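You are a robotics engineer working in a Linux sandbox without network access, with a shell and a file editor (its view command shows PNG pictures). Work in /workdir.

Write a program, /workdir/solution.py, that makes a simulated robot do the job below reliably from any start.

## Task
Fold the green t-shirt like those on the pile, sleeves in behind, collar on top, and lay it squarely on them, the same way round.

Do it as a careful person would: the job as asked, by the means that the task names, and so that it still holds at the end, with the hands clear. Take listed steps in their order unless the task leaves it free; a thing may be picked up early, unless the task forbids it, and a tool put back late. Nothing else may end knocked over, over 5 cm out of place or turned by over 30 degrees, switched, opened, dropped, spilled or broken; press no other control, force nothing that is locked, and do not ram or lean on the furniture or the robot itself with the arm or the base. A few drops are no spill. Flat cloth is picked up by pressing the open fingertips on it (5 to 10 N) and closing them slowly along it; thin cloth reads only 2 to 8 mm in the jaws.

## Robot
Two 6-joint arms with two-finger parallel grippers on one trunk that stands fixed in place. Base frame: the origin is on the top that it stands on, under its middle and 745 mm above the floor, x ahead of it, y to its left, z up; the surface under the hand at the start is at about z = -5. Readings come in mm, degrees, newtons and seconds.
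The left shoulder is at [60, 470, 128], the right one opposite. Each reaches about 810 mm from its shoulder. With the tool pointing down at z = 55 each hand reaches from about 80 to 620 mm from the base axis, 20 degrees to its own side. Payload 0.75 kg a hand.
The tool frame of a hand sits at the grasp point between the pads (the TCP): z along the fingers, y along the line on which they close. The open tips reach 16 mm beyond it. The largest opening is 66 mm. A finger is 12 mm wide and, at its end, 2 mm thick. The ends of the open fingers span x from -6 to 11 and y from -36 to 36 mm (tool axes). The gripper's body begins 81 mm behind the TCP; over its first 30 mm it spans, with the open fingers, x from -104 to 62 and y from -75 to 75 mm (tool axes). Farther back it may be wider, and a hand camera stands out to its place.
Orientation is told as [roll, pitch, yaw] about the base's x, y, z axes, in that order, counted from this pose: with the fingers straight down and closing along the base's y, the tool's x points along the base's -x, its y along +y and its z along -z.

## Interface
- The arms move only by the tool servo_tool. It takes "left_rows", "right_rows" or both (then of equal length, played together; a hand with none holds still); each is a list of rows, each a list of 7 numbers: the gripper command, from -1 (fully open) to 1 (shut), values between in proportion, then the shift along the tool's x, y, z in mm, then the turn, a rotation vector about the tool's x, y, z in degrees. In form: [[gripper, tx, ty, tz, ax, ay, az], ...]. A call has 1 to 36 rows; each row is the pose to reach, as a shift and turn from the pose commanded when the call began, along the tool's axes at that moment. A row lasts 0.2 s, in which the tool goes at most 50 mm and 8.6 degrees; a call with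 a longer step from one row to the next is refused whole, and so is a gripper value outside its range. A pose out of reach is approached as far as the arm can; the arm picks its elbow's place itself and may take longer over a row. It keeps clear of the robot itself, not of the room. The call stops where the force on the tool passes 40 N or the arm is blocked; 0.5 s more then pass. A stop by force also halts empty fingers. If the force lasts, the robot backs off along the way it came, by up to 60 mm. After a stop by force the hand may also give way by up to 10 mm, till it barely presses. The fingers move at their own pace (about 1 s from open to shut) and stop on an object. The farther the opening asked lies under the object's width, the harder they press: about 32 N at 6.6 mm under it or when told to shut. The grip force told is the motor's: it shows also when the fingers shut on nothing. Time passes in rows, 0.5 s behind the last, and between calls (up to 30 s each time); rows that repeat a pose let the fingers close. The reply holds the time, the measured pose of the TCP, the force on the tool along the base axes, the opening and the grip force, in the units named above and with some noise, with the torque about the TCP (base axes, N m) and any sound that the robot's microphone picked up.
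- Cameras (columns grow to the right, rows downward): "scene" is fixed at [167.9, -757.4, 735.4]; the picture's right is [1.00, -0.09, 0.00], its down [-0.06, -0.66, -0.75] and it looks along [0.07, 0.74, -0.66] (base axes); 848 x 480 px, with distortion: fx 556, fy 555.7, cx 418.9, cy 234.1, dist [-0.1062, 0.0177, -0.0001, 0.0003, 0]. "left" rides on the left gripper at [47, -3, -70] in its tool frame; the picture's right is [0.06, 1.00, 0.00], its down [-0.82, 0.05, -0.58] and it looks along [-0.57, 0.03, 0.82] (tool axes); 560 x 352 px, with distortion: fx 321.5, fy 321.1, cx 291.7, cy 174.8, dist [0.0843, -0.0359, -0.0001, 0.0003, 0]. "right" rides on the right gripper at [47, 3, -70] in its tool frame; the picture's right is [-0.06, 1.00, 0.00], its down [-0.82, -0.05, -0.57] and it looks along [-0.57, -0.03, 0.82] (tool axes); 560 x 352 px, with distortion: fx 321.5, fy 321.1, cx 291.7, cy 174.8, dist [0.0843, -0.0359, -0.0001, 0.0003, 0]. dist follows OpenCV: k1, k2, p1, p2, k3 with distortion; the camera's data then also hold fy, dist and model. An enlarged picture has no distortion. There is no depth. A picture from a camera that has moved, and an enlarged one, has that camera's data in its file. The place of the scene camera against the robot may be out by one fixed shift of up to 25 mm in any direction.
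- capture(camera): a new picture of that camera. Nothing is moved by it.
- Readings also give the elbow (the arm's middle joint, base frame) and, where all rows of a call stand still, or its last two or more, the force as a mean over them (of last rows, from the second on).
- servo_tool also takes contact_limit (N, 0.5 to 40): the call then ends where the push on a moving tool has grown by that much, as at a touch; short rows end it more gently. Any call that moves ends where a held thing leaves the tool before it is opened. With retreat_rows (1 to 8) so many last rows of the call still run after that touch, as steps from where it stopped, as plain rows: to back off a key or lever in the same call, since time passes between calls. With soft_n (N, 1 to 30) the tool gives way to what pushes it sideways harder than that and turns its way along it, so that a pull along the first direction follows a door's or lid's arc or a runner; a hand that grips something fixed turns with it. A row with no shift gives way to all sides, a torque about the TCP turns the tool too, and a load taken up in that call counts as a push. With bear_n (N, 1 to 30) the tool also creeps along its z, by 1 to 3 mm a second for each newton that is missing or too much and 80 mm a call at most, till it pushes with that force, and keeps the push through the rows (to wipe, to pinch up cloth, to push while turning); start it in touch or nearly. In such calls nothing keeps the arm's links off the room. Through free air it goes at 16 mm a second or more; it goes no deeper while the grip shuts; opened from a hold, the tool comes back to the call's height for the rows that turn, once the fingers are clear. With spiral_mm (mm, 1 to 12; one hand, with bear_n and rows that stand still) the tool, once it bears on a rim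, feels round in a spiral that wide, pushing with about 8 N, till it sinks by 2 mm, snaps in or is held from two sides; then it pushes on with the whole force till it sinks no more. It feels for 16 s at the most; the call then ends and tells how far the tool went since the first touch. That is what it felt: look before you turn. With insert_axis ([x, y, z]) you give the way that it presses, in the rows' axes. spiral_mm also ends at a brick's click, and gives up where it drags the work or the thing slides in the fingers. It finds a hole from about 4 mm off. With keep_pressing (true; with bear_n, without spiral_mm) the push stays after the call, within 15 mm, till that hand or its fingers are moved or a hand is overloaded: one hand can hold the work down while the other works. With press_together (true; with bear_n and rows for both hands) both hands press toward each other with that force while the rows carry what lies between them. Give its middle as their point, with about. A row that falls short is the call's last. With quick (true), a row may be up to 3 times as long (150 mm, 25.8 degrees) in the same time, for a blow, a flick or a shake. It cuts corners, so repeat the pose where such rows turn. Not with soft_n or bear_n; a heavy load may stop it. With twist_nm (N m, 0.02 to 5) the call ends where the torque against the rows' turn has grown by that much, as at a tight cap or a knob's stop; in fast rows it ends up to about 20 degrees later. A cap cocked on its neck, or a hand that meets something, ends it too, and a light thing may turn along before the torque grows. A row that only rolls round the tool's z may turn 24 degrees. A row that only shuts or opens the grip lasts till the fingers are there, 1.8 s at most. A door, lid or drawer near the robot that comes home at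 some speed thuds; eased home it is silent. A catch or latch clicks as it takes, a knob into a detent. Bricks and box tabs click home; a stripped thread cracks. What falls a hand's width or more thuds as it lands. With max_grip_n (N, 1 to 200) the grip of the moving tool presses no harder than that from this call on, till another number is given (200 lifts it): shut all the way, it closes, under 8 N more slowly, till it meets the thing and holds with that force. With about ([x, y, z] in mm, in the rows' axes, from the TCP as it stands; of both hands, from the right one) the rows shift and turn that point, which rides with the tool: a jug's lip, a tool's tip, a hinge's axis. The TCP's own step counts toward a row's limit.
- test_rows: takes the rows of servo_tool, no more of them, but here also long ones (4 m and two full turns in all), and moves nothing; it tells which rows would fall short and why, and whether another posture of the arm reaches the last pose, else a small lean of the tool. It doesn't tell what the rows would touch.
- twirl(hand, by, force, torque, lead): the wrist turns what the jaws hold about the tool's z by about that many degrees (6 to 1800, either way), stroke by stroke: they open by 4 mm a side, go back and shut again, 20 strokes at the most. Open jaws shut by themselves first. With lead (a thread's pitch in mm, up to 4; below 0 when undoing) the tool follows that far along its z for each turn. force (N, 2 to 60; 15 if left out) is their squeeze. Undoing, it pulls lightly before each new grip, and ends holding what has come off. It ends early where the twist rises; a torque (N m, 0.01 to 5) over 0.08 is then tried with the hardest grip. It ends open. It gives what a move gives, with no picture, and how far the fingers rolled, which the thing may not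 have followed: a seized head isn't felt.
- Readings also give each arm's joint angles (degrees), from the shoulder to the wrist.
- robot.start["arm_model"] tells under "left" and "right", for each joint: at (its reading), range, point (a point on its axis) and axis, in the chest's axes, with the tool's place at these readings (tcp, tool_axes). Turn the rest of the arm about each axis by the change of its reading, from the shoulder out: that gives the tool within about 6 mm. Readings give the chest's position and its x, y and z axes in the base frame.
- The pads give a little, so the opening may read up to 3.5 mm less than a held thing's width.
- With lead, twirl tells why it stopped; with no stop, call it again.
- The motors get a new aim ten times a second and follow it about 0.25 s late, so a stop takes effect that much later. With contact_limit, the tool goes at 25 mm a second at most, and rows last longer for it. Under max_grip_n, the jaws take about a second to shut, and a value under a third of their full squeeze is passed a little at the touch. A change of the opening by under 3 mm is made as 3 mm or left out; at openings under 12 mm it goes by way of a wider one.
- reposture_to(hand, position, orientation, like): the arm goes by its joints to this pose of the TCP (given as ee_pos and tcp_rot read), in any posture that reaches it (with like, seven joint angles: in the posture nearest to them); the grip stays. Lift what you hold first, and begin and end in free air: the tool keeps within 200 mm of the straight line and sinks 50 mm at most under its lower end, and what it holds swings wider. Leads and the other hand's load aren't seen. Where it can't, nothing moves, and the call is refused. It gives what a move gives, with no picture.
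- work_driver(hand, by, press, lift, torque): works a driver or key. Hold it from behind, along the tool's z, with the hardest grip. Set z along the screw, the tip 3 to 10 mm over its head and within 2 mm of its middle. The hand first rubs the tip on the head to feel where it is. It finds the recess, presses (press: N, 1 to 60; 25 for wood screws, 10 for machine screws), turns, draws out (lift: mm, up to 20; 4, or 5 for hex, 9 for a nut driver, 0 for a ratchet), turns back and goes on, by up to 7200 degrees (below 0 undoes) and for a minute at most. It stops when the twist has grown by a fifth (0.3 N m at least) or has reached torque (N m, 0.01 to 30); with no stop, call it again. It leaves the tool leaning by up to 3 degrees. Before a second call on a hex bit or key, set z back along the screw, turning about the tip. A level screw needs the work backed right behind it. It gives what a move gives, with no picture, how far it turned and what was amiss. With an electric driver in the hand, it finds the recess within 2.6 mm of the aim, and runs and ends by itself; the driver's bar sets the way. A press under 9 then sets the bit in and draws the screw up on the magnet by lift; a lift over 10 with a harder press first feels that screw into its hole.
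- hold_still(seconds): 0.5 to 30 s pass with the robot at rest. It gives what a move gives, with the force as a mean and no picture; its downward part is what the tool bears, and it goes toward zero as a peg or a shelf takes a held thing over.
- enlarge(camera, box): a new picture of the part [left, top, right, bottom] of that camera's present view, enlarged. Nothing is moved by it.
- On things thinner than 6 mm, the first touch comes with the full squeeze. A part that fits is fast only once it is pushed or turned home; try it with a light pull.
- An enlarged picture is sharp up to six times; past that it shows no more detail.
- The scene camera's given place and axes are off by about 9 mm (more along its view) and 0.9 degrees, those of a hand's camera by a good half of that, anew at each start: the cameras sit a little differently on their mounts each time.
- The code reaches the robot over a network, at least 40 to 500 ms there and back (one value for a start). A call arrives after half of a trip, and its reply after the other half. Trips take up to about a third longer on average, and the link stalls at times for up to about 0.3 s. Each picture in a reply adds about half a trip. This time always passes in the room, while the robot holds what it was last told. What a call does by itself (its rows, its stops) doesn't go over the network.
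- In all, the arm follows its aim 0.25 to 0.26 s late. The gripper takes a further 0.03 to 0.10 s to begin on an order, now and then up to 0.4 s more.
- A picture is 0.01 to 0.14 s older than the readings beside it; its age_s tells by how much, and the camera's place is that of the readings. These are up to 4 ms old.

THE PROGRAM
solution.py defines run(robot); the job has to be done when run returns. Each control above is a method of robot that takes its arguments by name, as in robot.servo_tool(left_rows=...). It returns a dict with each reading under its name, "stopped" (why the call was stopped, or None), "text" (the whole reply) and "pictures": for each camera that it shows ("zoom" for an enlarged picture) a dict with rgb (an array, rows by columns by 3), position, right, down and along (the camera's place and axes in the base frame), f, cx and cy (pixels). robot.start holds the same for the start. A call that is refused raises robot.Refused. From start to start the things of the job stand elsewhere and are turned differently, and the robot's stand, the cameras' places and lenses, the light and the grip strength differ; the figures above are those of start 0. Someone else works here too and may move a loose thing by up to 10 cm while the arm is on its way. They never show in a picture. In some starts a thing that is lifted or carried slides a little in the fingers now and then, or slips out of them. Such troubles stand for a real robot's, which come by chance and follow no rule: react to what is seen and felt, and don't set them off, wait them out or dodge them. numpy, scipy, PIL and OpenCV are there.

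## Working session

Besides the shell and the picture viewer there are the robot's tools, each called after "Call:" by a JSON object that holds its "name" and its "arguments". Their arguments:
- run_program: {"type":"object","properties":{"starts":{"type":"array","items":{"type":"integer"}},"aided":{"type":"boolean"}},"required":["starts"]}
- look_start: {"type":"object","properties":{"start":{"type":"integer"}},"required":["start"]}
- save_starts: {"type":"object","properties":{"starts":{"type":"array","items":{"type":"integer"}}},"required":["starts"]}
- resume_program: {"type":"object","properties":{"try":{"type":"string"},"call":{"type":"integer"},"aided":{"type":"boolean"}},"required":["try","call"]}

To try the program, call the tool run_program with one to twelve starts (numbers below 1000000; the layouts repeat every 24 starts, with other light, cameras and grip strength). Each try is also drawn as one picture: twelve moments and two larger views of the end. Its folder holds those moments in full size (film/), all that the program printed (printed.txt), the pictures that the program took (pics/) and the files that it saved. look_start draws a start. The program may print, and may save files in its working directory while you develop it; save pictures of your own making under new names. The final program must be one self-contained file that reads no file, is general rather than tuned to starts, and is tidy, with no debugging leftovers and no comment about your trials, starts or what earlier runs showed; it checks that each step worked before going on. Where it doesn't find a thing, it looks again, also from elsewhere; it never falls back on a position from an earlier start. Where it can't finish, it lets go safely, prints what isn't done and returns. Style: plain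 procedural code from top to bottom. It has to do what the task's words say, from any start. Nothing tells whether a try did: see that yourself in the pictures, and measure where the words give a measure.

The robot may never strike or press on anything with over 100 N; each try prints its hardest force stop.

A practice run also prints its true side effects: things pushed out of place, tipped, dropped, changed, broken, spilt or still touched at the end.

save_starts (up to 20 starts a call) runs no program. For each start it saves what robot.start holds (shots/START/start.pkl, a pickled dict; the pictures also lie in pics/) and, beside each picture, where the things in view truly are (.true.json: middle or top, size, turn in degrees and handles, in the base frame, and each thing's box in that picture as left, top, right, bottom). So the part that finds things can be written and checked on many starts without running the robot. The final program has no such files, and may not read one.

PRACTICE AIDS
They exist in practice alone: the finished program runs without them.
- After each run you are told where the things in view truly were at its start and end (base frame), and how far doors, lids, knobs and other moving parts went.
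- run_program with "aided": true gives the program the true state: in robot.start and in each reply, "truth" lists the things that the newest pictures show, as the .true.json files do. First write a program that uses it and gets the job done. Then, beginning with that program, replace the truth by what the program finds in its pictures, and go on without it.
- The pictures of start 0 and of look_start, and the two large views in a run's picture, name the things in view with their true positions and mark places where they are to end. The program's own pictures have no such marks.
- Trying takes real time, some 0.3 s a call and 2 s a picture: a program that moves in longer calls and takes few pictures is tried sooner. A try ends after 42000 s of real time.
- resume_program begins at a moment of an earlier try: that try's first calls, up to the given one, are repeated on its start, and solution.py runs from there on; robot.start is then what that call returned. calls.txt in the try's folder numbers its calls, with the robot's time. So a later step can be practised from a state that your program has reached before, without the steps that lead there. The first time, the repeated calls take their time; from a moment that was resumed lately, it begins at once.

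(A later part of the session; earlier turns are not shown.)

View /workdir/v/starts0.png

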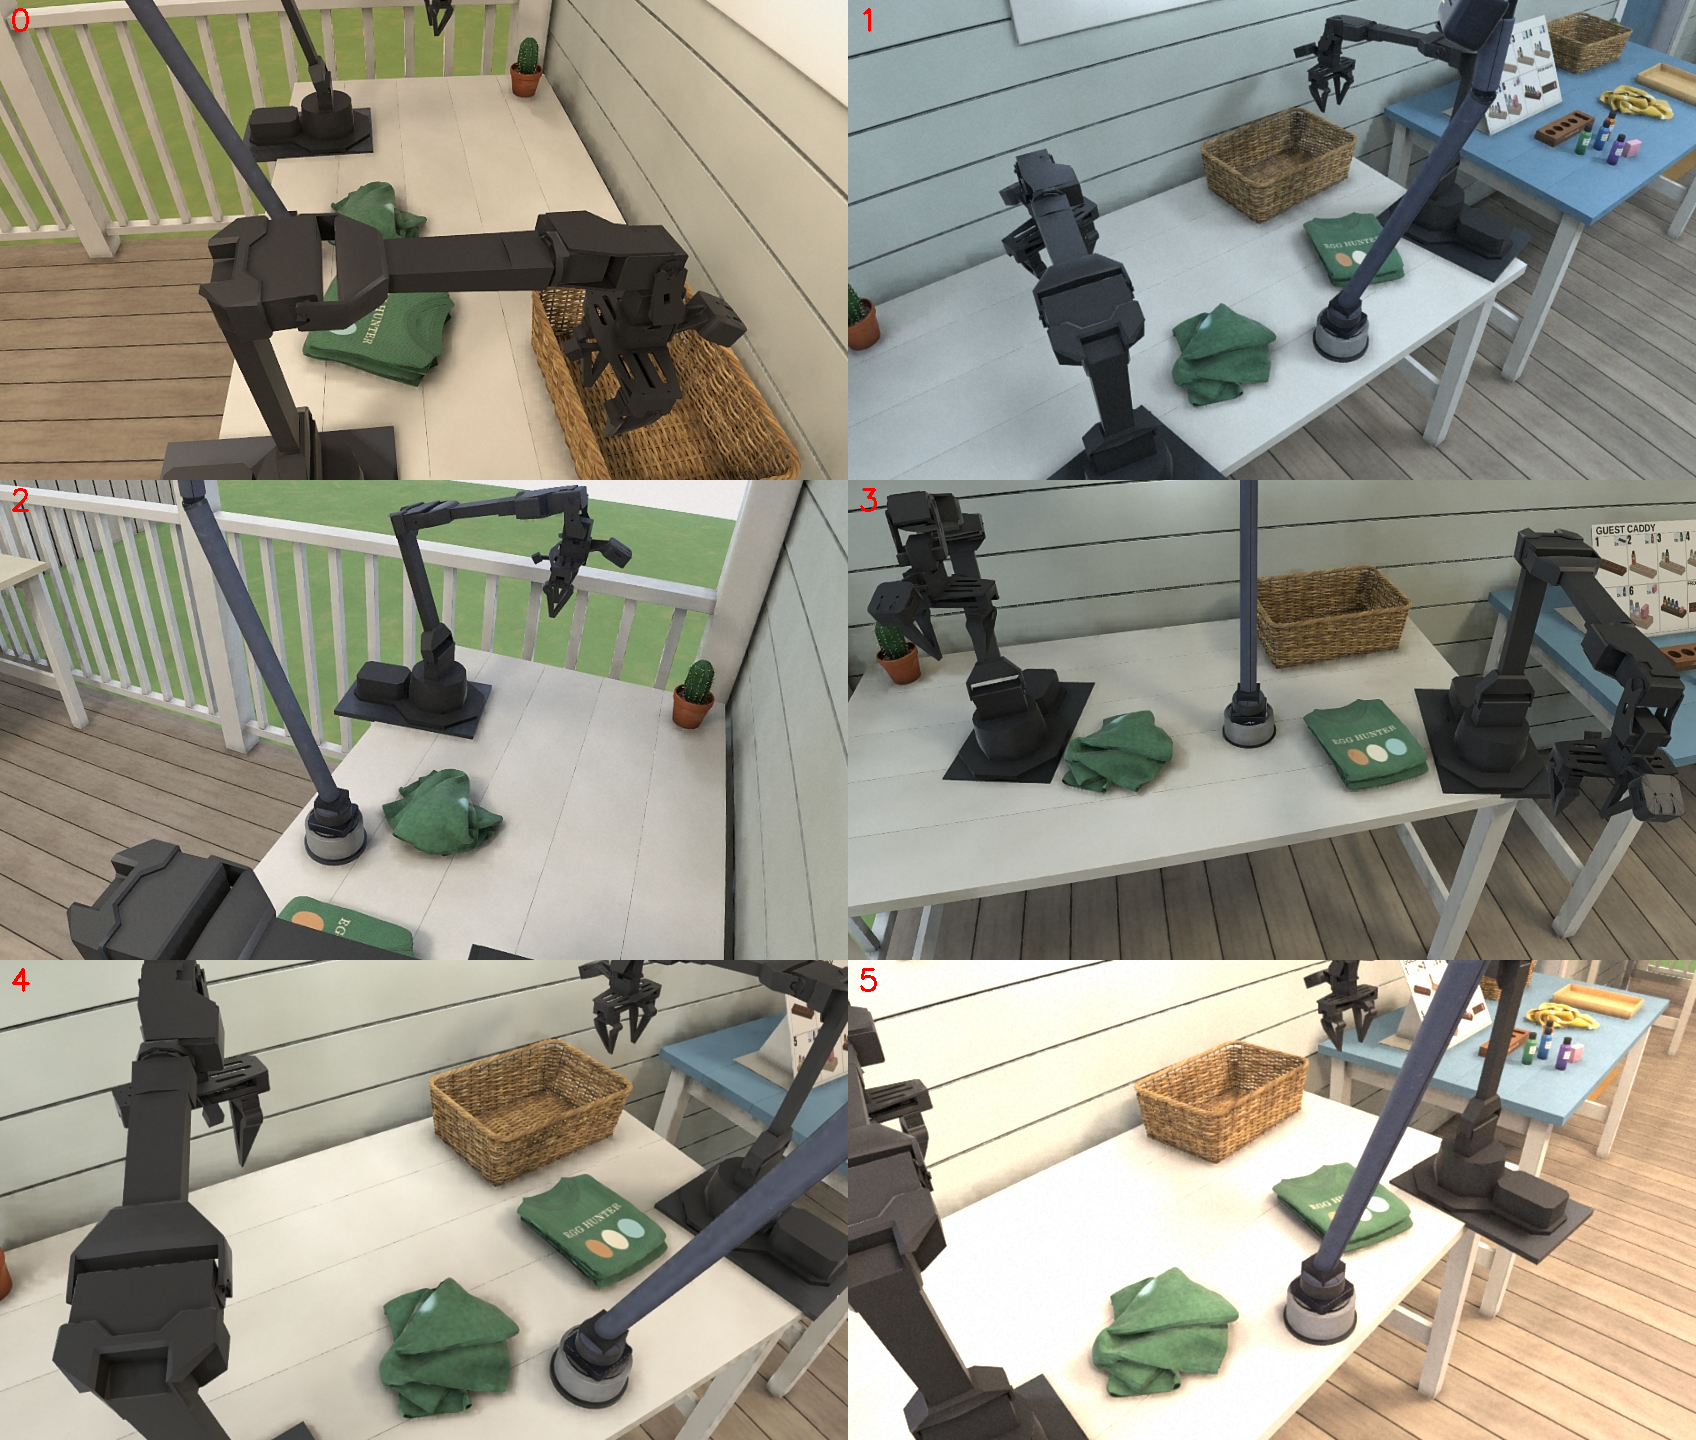

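View /workdir/v/starts1.png

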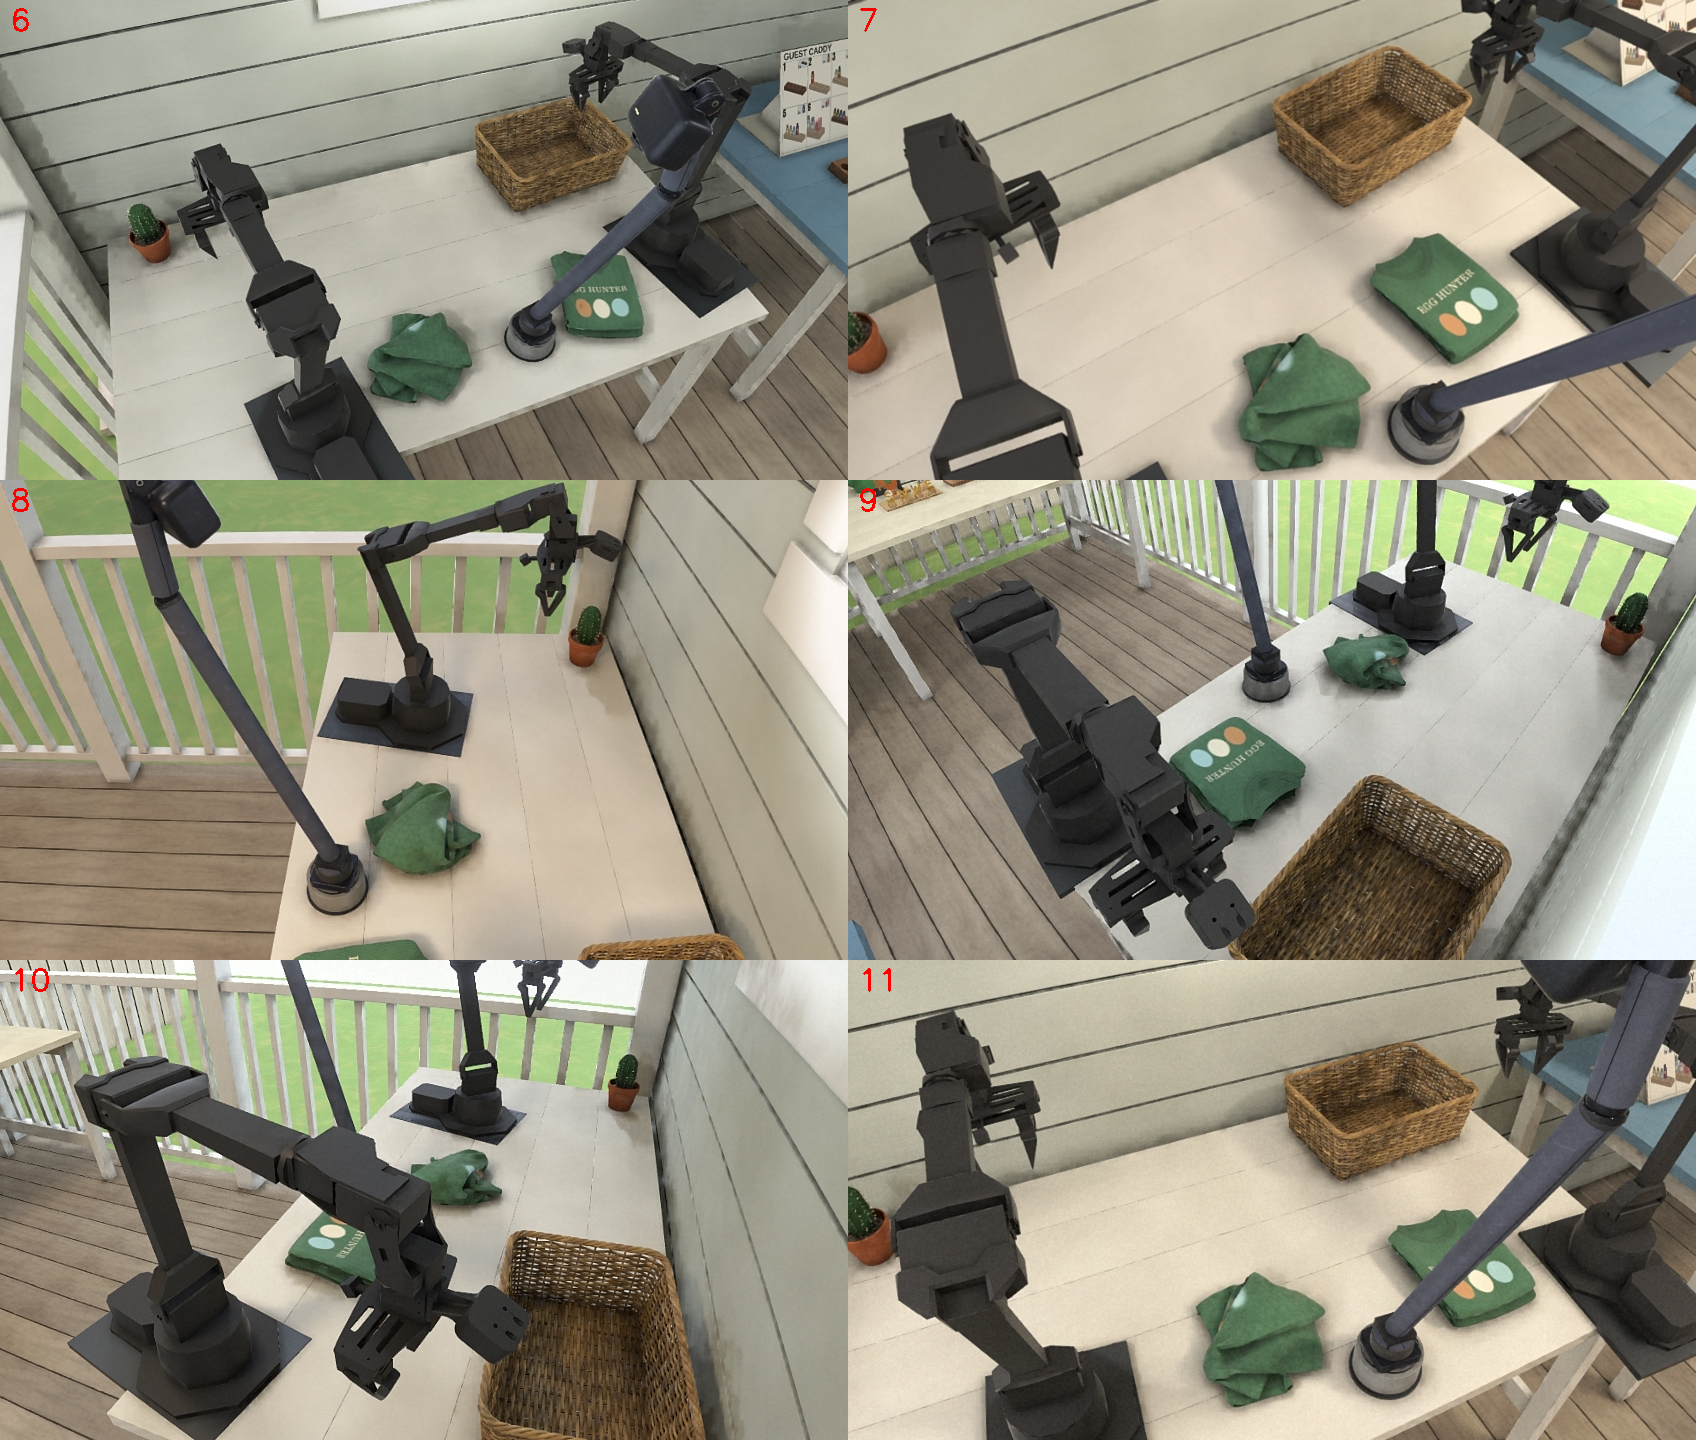

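View /workdir/v/starts2.png

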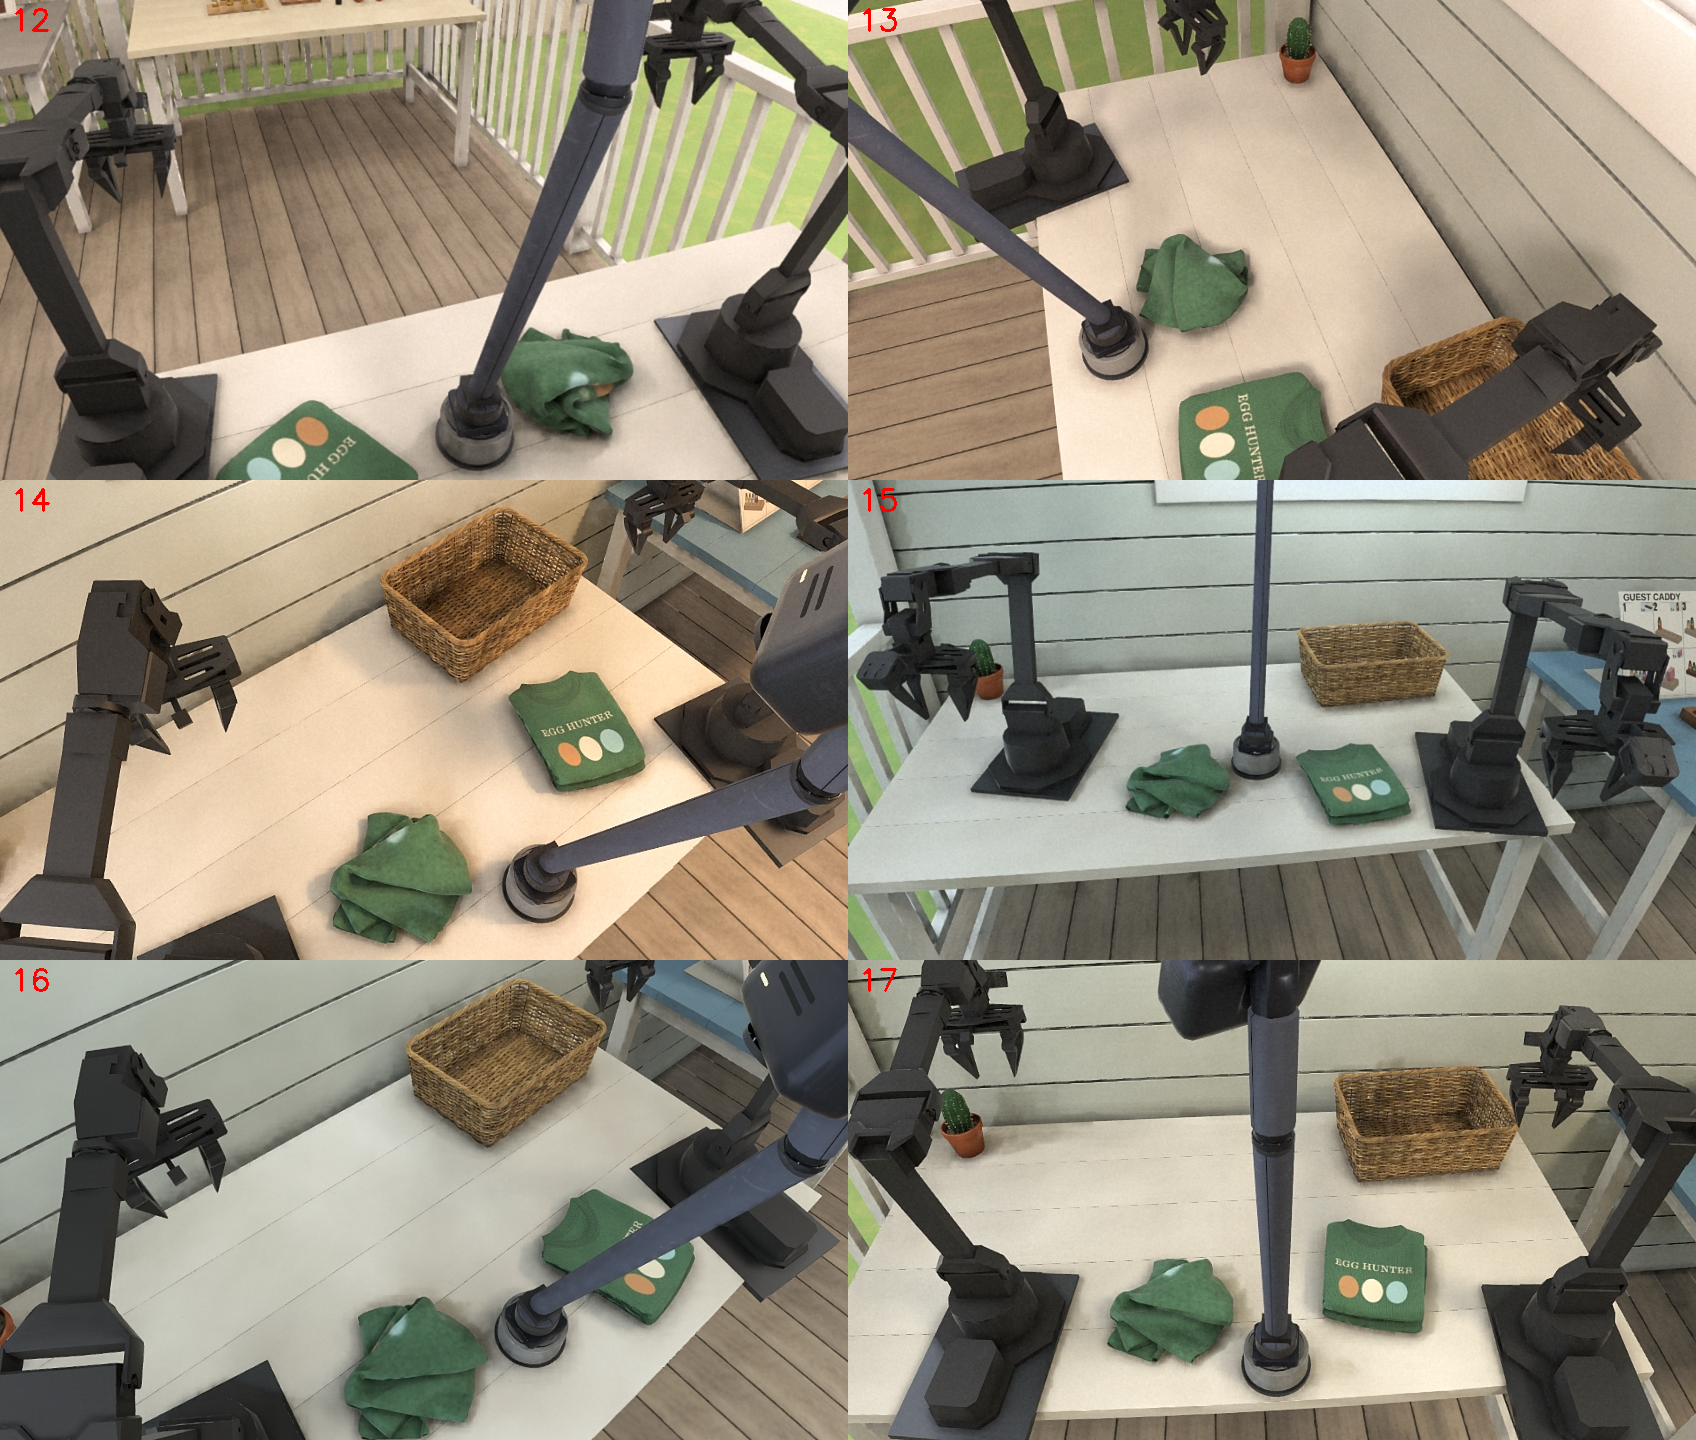

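View /workdir/v/starts3.png

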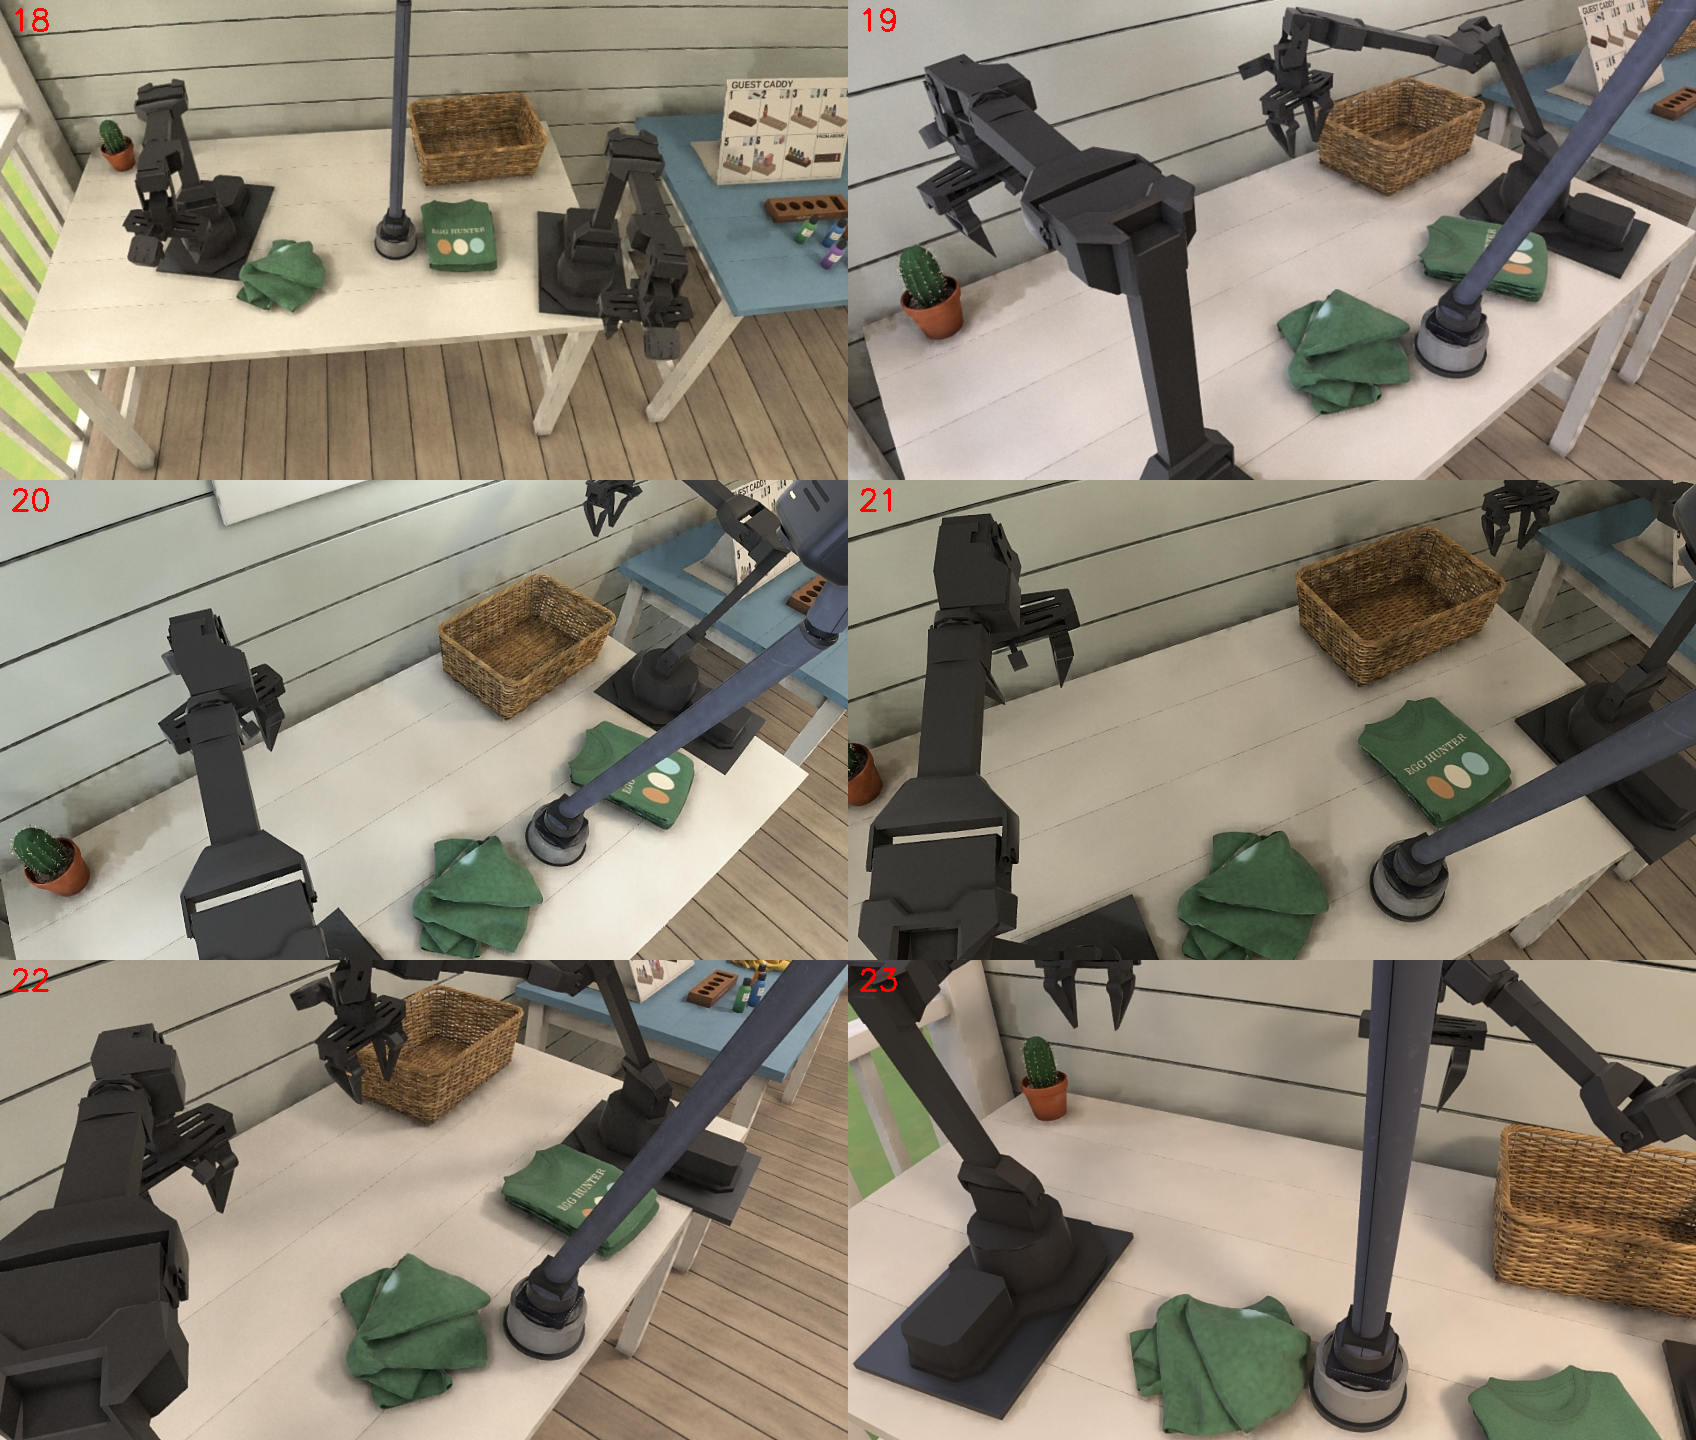

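```bash
cd /workdir; mkdir -p dev; cat > dev/lib0.py <<'EOF'
import numpy as np, cv2, time, pickle, os
from scipy.spatial.transform import Rotation as Rot, Slerp
R0 = np.diag([-1.0, 1.0, -1.0])
S = {"cmd": {}, "grip": {}, "last": None, "n": 0}
np.set_printoptions(precision=1, suppress=True, linewidth=200)
def rpy(r, p, y):
    return Rot.from_euler("xyz", [r, p, y], degrees=True).as_matrix() @ R0
def pose(h, rep=None):
    rep = rep or S["last"]
    return np.array(rep[h + "_ee_pos"], float), rpy(*rep[h + "_tcp_rot"])
def init(robot):
    S["robot"] = robot; S["last"] = robot.start
    for h in ("left", "right"):
        S["cmd"][h] = pose(h); S["grip"][h] = -1.0 if robot.start[h+"_width"]>20 else 1.0
def shirt(rep=None):
    rep = rep or S["last"]
    t = rep.get("truth")
    if isinstance(t, dict): t = t.get("things")
    for x in t or []:
        if x["name"] == "green t-shirt": return x
def show(tag, h, rep=None):
    r = rep or S["last"]
    print(f"{tag:12s} t={r['time_s']:.1f} {h} cmd {S['cmd'][h][0]} pos {r[h+'_ee_pos']} rot {r[h+'_tcp_rot']} F {r[h+'_wrist_force']} w {r[h+'_width']} g {r[h+'_gripper_force']} stop {r['stopped']}", flush=True)
def play(paths, **kw):
    """paths: hand -> list of (p, R, grip)"""
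    n = max(len(v) for v in paths.values())
    for v in paths.values():
        v += [v[-1]] * (n - len(v))
    for i in range(0, n, 36):
        args = {}
        for h, v in paths.items():
            p0, R0_ = S["cmd"][h]
            args[h + "_rows"] = [[float(g), *map(float, R0_.T @ (p - p0)), *map(float, Rot.from_matrix(R0_.T @ R).as_rotvec(degrees=True))] for p, R, g in v[i:i + 36]]
        t0=time.time()
        rep = S["robot"].servo_tool(**args, **kw)
        S["last"] = rep; S["real"]=time.time()-t0
        for h, v in paths.items():
            p, R, g = v[i:i + 36][-1]
            S["cmd"][h] = (np.array(p, float), R); S["grip"][h] = g
            if rep["stopped"] or "bear_n" in kw: S["cmd"][h] = pose(h)
        if rep["stopped"]: break
    return rep
def line(h, p, R=None, g=None, step=40, astep=8, frm=None):
    p0, Ra = frm or S["cmd"][h]
    p = np.array(p, float); R = Ra if R is None else R; g = S["grip"][h] if g is None else g
    rv = Rot.from_matrix(Ra.T @ R).as_rotvec(degrees=True)
    n = max(1, int(np.ceil(np.linalg.norm(p - p0) / step)), int(np.ceil(np.linalg.norm(rv) / astep)))
    return [(p0 + (p - p0) * k / n, Ra @ Rot.from_rotvec(rv * k / n, degrees=True).as_matrix(), g) for k in range(1, n + 1)]
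def move(h, p, R=None, g=None, step=40, **kw):
    r = play({h: line(h, p, R, g, step)}, **kw); show("move", h); return r
def hold(h, n, g=None, **kw):
    p, R = S["cmd"][h]
    r = play({h: [(p, R, S["grip"][h] if g is None else g)] * n}, **kw); show("hold", h); return r
def snap(cam, name=None):
    r = S["robot"].capture(camera=cam)
    S["n"] += 1
    pickle.dump(r, open(f"snap{S['n']:03d}_{name or cam}.pkl", "wb"))
    return r
EOF
cat > dev/e1.py <<'EOF'
def run(robot):
    init(robot)
    print(os.getcwd(), os.listdir('.'))
    print(robot.start.get("truth"))
    sh = shirt()
    c = np.array(sh["centre"])
    t0=time.time()
    r = move("left", [c[0]+60, c[1]+60, 300], rpy(0,0,-70))
    print(r["text"]); print(r.keys(), r["pictures"].keys(), time.time()-t0)
    r = move("left", [c[0], c[1]+30, 260], Rot.from_euler("z",-70,degrees=True).as_matrix()@rpy(0,25,0))
    t0=time.time()
    r=snap("left"); print(r["text"], r.keys(), time.time()-t0)
    k = np.array(sh["own_corners"][3]); d = (c-k)[:2]; d/=np.linalg.norm(d)
    p = k[:2]+d*20
    move("left", [*p, 80], rpy(0,0,-70))
    snap("left")
    r = move("left", [*p, 0], step=10, contact_limit=6); print(r["text"])
    snap("left")
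    pp,R=S["cmd"]["left"]
    r = play({"left":[(pp,R,g) for g in [-1,-1,-1]+list(np.linspace(-1,1,10))+[1,1]]}, bear_n=7); print(r["text"], S["real"])
    snap("left")
    r = move("left", [*p, 150], step=25); print(r["text"], S["real"])
    snap("left")
    r = move("left", [300,200, 550], Rot.from_euler("z",-50,degrees=True).as_matrix()@rpy(0,-45,0), step=25); print(r["text"], S["real"])
    print(shirt(snap("scene")))
    r = move("left", [300,0, 450], step=25)
    print(shirt(snap("scene")))
    r = move("left", [400,500, 40], rpy(0,0,0), step=25); print(S["real"])
    hold("left",1,-1)
    r = move("left", [400,400, 400], rpy(0,0,-50))
    print(shirt(snap("scene")))
EOF
cat dev/lib0.py dev/e1.py > solution.py
```

```text
(no output)
```

Call:
{"name": "run_program", "arguments": {"starts": [2], "aided": true}}

```text
start 2: the program ran to its end; ended at 37 s after 19 calls; force stops 1, the hardest at 63 N; side effects: none; picture: runs/004_start2/film.png
truly, at the start (base frame, mm): green t-shirt middle [164.0, 107.0, 13.0], its own corners (two of the hem, then the upper outer ends) [[112.0, 87.0, -6.0], [169.0, 112.0, -7.0], [193.0, 43.0, -8.0], [129.0, 225.0, -7.0]], the middle of its top edge [213.0, 139.0, -7.0], 22% lying open; washing basket middle [459.0, -429.0, 56.0], turned -92.0 degrees; folded green t-shirt middle [94.0, -242.0, 22.0], turned -96.0 degrees
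truly, at the end (base frame, mm): green t-shirt middle [160.0, 163.0, 11.0], its own corners (two of the hem, then the upper outer ends) [[113.0, 179.0, -7.0], [170.0, 148.0, -7.0], [183.0, 55.0, -8.0], [121.0, 298.0, -6.0]], the middle of its top edge [213.0, 174.0, -7.0], 24% lying open; washing basket middle [459.0, -429.0, 56.0], turned -92.0 degrees; folded green t-shirt middle [94.0, -242.0, 22.0], turned -96.0 degrees
.2]
left_tcp_rot: [1.7, -9.2, -65.8]
left_wrist_force: [-1.1, 0.7, 0.3]
left_ft_torque: [0.05, 0.03, 0.01]
left_width: 0.0
left_gripper_force: 16.2
left_joint angles: [68.4, -19.7, 0.0, 110.2, -2.1, 80.5, 2.8]
left_elbow: [43.1, 511.8, 431.1]
right_ee_pos: [394.5, -469.7, 201.7]
right_tcp_rot: [-0.2, 1.1, 0.2]
right_wrist_force: [1.8, -0.4, 0.2]
right_ft_torque: [0.05, 0.05, 0.01]
right_width: 65.9
right_gripper_force: 0.0
right_joint angles: [0.2, -3.7, 0.0, 99.4, -0.2, 85.5, 0.0]
right_elbow: [99.9, -469.9, 431.2]
left joints allow a turn about the tool's z of: [170.0, -170.0]
chest position: [0.1, 0.0, 127.9]
chest axes: [[1.0, 0.0, 0.0], [0.0, 1.0, 0.0], [0.0, 0.0, 1.0]]
stopped in row 5 (left hand): the held thing left the tool; the commanded pose is now the measured one 29.03029465675354
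{'name': 'green t-shirt', 'centre': [160.0, 163.0, 11.0], 'corners': [[265.0, 99.0, -6.0], [114.0, 305.0, 3.0], [66.0, 195.0, -1.0], [172.0, 37.0, -6.0]], 'top_z': 52.0, 'own_corners': [[113.0, 179.0, -7.0], [170.0, 148.0, -7.0], [183.0, 55.0, -8.0], [121.0, 298.0, -6.0]], 'lies_open': 0.24, 'neck': [213.0, 174.0, -7.0]}
move         t=26.0 left cmd [300.   0. 450.] pos [252.1, 69.3, 373.3] rot [1.5, -9.0, -65.8] F [-2.6, 3.5, -3.1] w 0.0 g 16.1 stop None
{'name': 'green t-shirt', 'centre': [160.0, 163.0, 11.0], 'corners': [[265.0, 99.0, -6.0], [115.0, 305.0, 3.0], [66.0, 195.0, -1.0], [172.0, 37.0, -6.0]], 'top_z': 52.0, 'own_corners': [[113.0, 179.0, -7.0], [170.0, 148.0, -7.0], [183.0, 55.0, -8.0], [121.0, 298.0, -6.0]], 'lies_open': 0.24, 'neck': [213.0, 174.0, -7.0]}
move         t=32.1 left cmd [341.8 507.7   7. ] pos [341.8, 507.7, 7.0] rot [-2.2, -0.3, -6.9] F [-0.3, 0.0, 6.4] w 0.0 g 16.2 stop stopped in row 27 (left hand): the force on the tool passed its limit at 63 N (the readings are from after the stop); the commanded pose is now the measured one
4.478419303894043
hold         t=34.1 left cmd [341.8 507.7   7. ] pos [340.2, 492.7, 9.6] rot [-3.5, 0.1, -7.8] F [-4.5, -10.2, 12.3] w 64.0 g 0.0 stop None
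move         t=36.9 left cmd [400. 400. 400.] pos [395.2, 401.6, 392.6] rot [0.6, 0.2, -49.1] F [-5.3, 0.4, -6.8] w 65.9 g 0.0 stop None
{'name': 'green t-shirt', 'centre': [160.0, 163.0, 11.0], 'corners': [[265.0, 99.0, -6.0], [115.0, 305.0, 3.0], [66.0, 195.0, -1.0], [172.0, 37.0, -6.0]], 'top_z': 52.0, 'own_corners': [[113.0, 179.0, -7.0], [170.0, 148.0, -7.0], [183.0, 55.0, -8.0], [121.0, 298.0, -6.0]], 'lies_open': 0.24, 'neck': [213.0, 174.0, -7.0]}
```

```bash
cd /workdir; ls runs/004_start2 runs/004_start2/*/; cat runs/004_start2/calls.txt | cut -c1-200; grep -v -E "^(right_|chest|left_elbow|left_ft)" runs/004_start2/printed.txt | cut -c1-300 | head -90
```

```text
runs/004_start2:
calls.txt
film
film.png
pics
printed.txt
snap001_left.pkl
snap002_left.pkl
snap003_left.pkl
snap004_left.pkl
snap005_left.pkl
snap006_scene.pkl
snap007_scene.pkl
snap008_scene.pkl
solution.py

runs/004_start2/film/:
00_0s.png
01_6s.png
02_6s.png
03_19s.png
04_23s.png
05_23s.png
06_26s.png
07_26s.png
08_32s.png
09_37s.png
10_37s.png
11_37s.png

runs/004_start2/pics/:
000_left.json
000_left.png
000_right.json
000_right.png
000_scene.json
000_scene.png
003_left.json
003_left.png
006_left.json
006_left.png
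008_left.json
008_left.png
011_left.json
011_left.png
013_left.json
013_left.png
015_scene.json
015_scene.png
017_scene.json
017_scene.png
022_scene.json
022_scene.png
1 2.4 s servo_tool
2 3.8 s servo_tool
3 3.9 s capture
4 5.6 s servo_tool
5 5.7 s capture
6 9.5 s servo_tool
7 9.6 s capture
8 19.1 s servo_tool
9 19.2 s capture
10 21.0 s servo_tool
11 21.1 s capture
12 23.3 s servo_tool
13 23.4 s capture
14 26.0 s servo_tool
15 26.1 s capture
16 32.1 s servo_tool
17 34.1 s servo_tool
18 36.9 s servo_tool
19 37.0 s capture
/workdir/runs/004_start2 ['.link', 'solution.py', 'printed.txt', 'pics']
[{'name': 'green t-shirt', 'centre': [164.0, 107.0, 13.0], 'corners': [[273.0, 130.0, 2.0], [118.0, 227.0, -4.0], [53.0, 98.0, 6.0], [161.0, 12.0, 8.0]], 'top_z': 56.0, 'own_corners': [[112.0, 87.0, -6.0], [169.0, 112.0, -7.0], [193.0, 43.0, -8.0], [129.0, 225.0, -7.0]], 'lies_open': 0.22, 'neck': [
move         t=2.4 left cmd [224. 167. 300.] pos [224.5, 170.3, 294.5] rot [0.5, 0.9, -69.5] F [-3.6, 4.5, -4.6] w 65.9 g 0.1 stop None
time_s: 2.4
left_ee_pos: [224.5, 170.3, 294.5]
left_tcp_rot: [0.5, 0.9, -69.5]
left_wrist_force: [-3.6, 4.5, -4.6]
left_width: 65.9
left_gripper_force: 0.1
left_joint angles: [61.6, -1.4, 0.0, 79.0, -0.6, 103.3, -8.1]
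left joints allow a turn about the tool's z of: [160.0, -180.0]
dict_keys(['stopped', 'text', 'time_s', 'left_ee_pos', 'left_tcp_rot', 'left_wrist_force', 'left_ft_torque', 'left_width', 'left_gripper_force', 'left_joint angles', 'left_elbow', 'right_ee_pos', 'right_tcp_rot', 'right_wrist_force', 'right_ft_torque', 'right_width', 'right_gripper_force', 'right_jo
move         t=3.8 left cmd [164. 137. 260.] pos [165.2, 137.3, 255.1] rot [1.0, 25.5, -69.5] F [-1.2, 7.4, -3.2] w 65.9 g 0.0 stop None
taken dict_keys(['stopped', 'text', 'taken', 'truth', 'pictures']) 0.6028881072998047
move         t=5.6 left cmd [134.7 205.8  80. ] pos [138.4, 205.4, 80.1] rot [0.7, 1.1, -69.8] F [2.8, -4.9, -0.5] w 65.9 g 0.0 stop None
move         t=9.5 left cmd [138.4 204.1  13.1] pos [138.4, 204.1, 13.1] rot [0.6, -0.2, -69.8] F [-0.2, 0.7, 1.4] w 65.9 g 0.0 stop stopped in row 8 (left hand): the force on the tool changed by as much as was asked; the commanded pose now lies on the row's line, as far along as the tool got
time_s: 9.5
left_ee_pos: [138.4, 204.1, 13.1]
left_tcp_rot: [0.6, -0.2, -69.8]
left_wrist_force: [-0.2, 0.7, 1.4]
left_width: 65.9
left_gripper_force: 0.0
left_joint angles: [74.0, 1.4, 0.0, 134.1, -0.9, 44.5, 4.8]
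left joints allow a turn about the tool's z of: [180.0, -170.0]
stopped in row 8 (left hand): the force on the tool changed by as much as was asked; the commanded pose now lies on the row's line, as far along as the tool got
time_s: 19.1
left_ee_pos: [138.3, 199.8, 11.9]
left_tcp_rot: [0.6, -1.0, -69.9]
left_wrist_force: [-1.0, 1.6, 9.5]
left_mean force: [-1.08, 0.78, 8.75]
left_width: 7.7
left_gripper_force: 5.8
left_joint angles: [74.3, 1.7, 0.0, 134.0, -1.0, 43.4, 5.0]
left joints allow a turn about the tool's z of: [180.0, -170.0]
move         t=21.0 left cmd [134.7 205.8 150. ] pos [135.3, 213.6, 138.3] rot [1.0, 1.0, -69.5] F [0.1, -0.5, -2.6] w 7.0 g 3.4 stop None
time_s: 21.0
left_ee_pos: [135.3, 213.6, 138.3]
left_tcp_rot: [1.0, 1.0, -69.5]
left_wrist_force: [0.1, -0.5, -2.6]
left_width: 7.0
left_gripper_force: 3.4
left_joint angles: [74.3, -13.7, 0.0, 122.3, -0.9, 72.5, 5.0]
left joints allow a turn about the tool's z of: [180.0, -170.0]
move         t=23.3 left cmd [172.3 206.7 231.2] pos [172.3, 206.7, 231.2] rot [1.7, -9.2, -65.8] F [-1.1, 0.7, 0.3] w 0.0 g 16.2 stop stopped in row 5 (left hand): the held thing left the tool; the commanded pose is now the measured one
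time_s: 23.3
left_ee_pos: [172.3, 206.7, 231.2]
left_tcp_rot: [1.7, -9.2, -65.8]
left_wrist_force: [-1.1, 0.7, 0.3]
left_width: 0.0
left_gripper_force: 16.2
left_joint angles: [68.4, -19.7, 0.0, 110.2, -2.1, 80.5, 2.8]
left joints allow a turn about the tool's z of: [170.0, -170.0]
stopped in row 5 (left hand): the held thing left the tool; the commanded pose is now the measured one 29.03029465675354
{'name': 'green t-shirt', 'centre': [160.0, 163.0, 11.0], 'corners': [[265.0, 99.0, -6.0], [114.0, 305.0, 3.0], [66.0, 195.0, -1.0], [172.0, 37.0, -6.0]], 'top_z': 52.0, 'own_corners': [[113.0, 179.0, -7.0], [170.0, 148.0, -7.0], [183.0, 55.0, -8.0], [121.0, 298.0, -6.0]], 'lies_open': 0.24, 'neck':
move         t=26.0 left cmd [300.   0. 450.] pos [252.1, 69.3, 373.3] rot [1.5, -9.0, -65.8] F [-2.6, 3.5, -3.1] w 0.0 g 16.1 stop None
{'name': 'green t-shirt', 'centre': [160.0, 163.0, 11.0], 'corners': [[265.0, 99.0, -6.0], [115.0, 305.0, 3.0], [66.0, 195.0, -1.0], [172.0, 37.0, -6.0]], 'top_z': 52.0, 'own_corners': [[113.0, 179.0, -7.0], [170.0, 148.0, -7.0], [183.0, 55.0, -8.0], [121.0, 298.0, -6.0]], 'lies_open': 0.24, 'neck':
move         t=32.1 left cmd [341.8 507.7   7. ] pos [341.8, 507.7, 7.0] rot [-2.2, -0.3, -6.9] F [-0.3, 0.0, 6.4] w 0.0 g 16.2 stop stopped in row 27 (left hand): the force on the tool passed its limit at 63 N (the readings are from after the stop); the commanded pose is now the measured one
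4.478419303894043
hold         t=34.1 left cmd [341.8 507.7   7. ] pos [340.2, 492.7, 9.6] rot [-3.5, 0.1, -7.8] F [-4.5, -10.2, 12.3] w 64.0 g 0.0 stop None
move         t=36.9 left cmd [400. 400. 400.] pos [395.2, 401.6, 392.6] rot [0.6, 0.2, -49.1] F [-5.3, 0.4, -6.8] w 65.9 g 0.0 stop None
{'name': 'green t-shirt', 'centre': [160.0, 163.0, 11.0], 'corners': [[265.0, 99.0, -6.0], [115.0, 305.0, 3.0], [66.0, 195.0, -1.0], [172.0, 37.0, -6.0]], 'top_z': 52.0, 'own_corners': [[113.0, 179.0, -7.0], [170.0, 148.0, -7.0], [183.0, 55.0, -8.0], [121.0, 298.0, -6.0]], 'lies_open': 0.24, 'neck':
```

View /workdir/runs/004_start2/film.png

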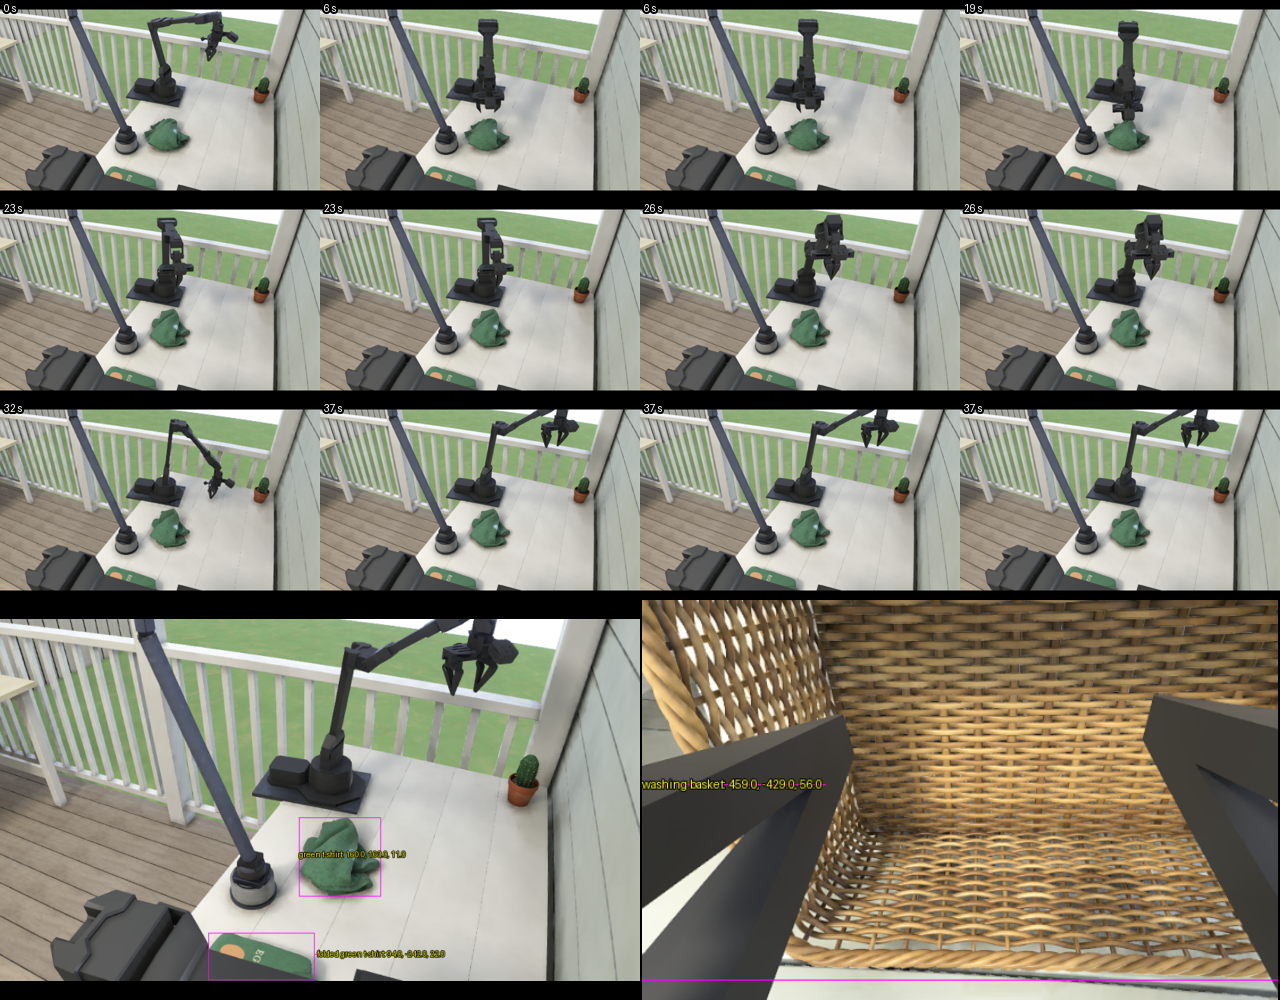

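```bash
cd /workdir; cat > dev/mont.py <<'EOF'
import sys, cv2, numpy as np
def mont(ims, cols, w=None, labels=None):
    out=[]
    w = w or max(i.shape[1] for i in ims)
    for k,i in enumerate(ims):
        if i.ndim==2: i=cv2.cvtColor(i,cv2.COLOR_GRAY2BGR)
        i=cv2.resize(i,(w,int(i.shape[0]*w/i.shape[1])),interpolation=cv2.INTER_AREA if w<i.shape[1] else cv2.INTER_CUBIC)
        if labels: cv2.putText(i,labels[k],(4,14),0,0.45,(0,0,255),1)
        out.append(i)
    while len(out)%cols: out.append(np.zeros_like(out[0]))
    rows=[]
    for r in range(0,len(out),cols):
        h=max(i.shape[0] for i in out[r:r+cols])
        rows.append(np.hstack([np.pad(i,((0,h-i.shape[0]),(0,0),(0,0))) for i in out[r:r+cols]]))
    return np.vstack(rows)
if __name__=="__main__":
    cols=int(sys.argv[1]); w=int(sys.argv[2]); fs=sys.argv[3:]
    cv2.imwrite('/workdir/v/m.png',mont([cv2.imread(f) for f in fs],cols,w,[f.replace('runs/','').replace('pics/','').replace('.png','').replace('.jpg','') for f in fs]))
EOF
python3 dev/mont.py 3 560 runs/004_start2/pics/0{03,06,08,11,13}_left.png
```

```text
(no output)
```

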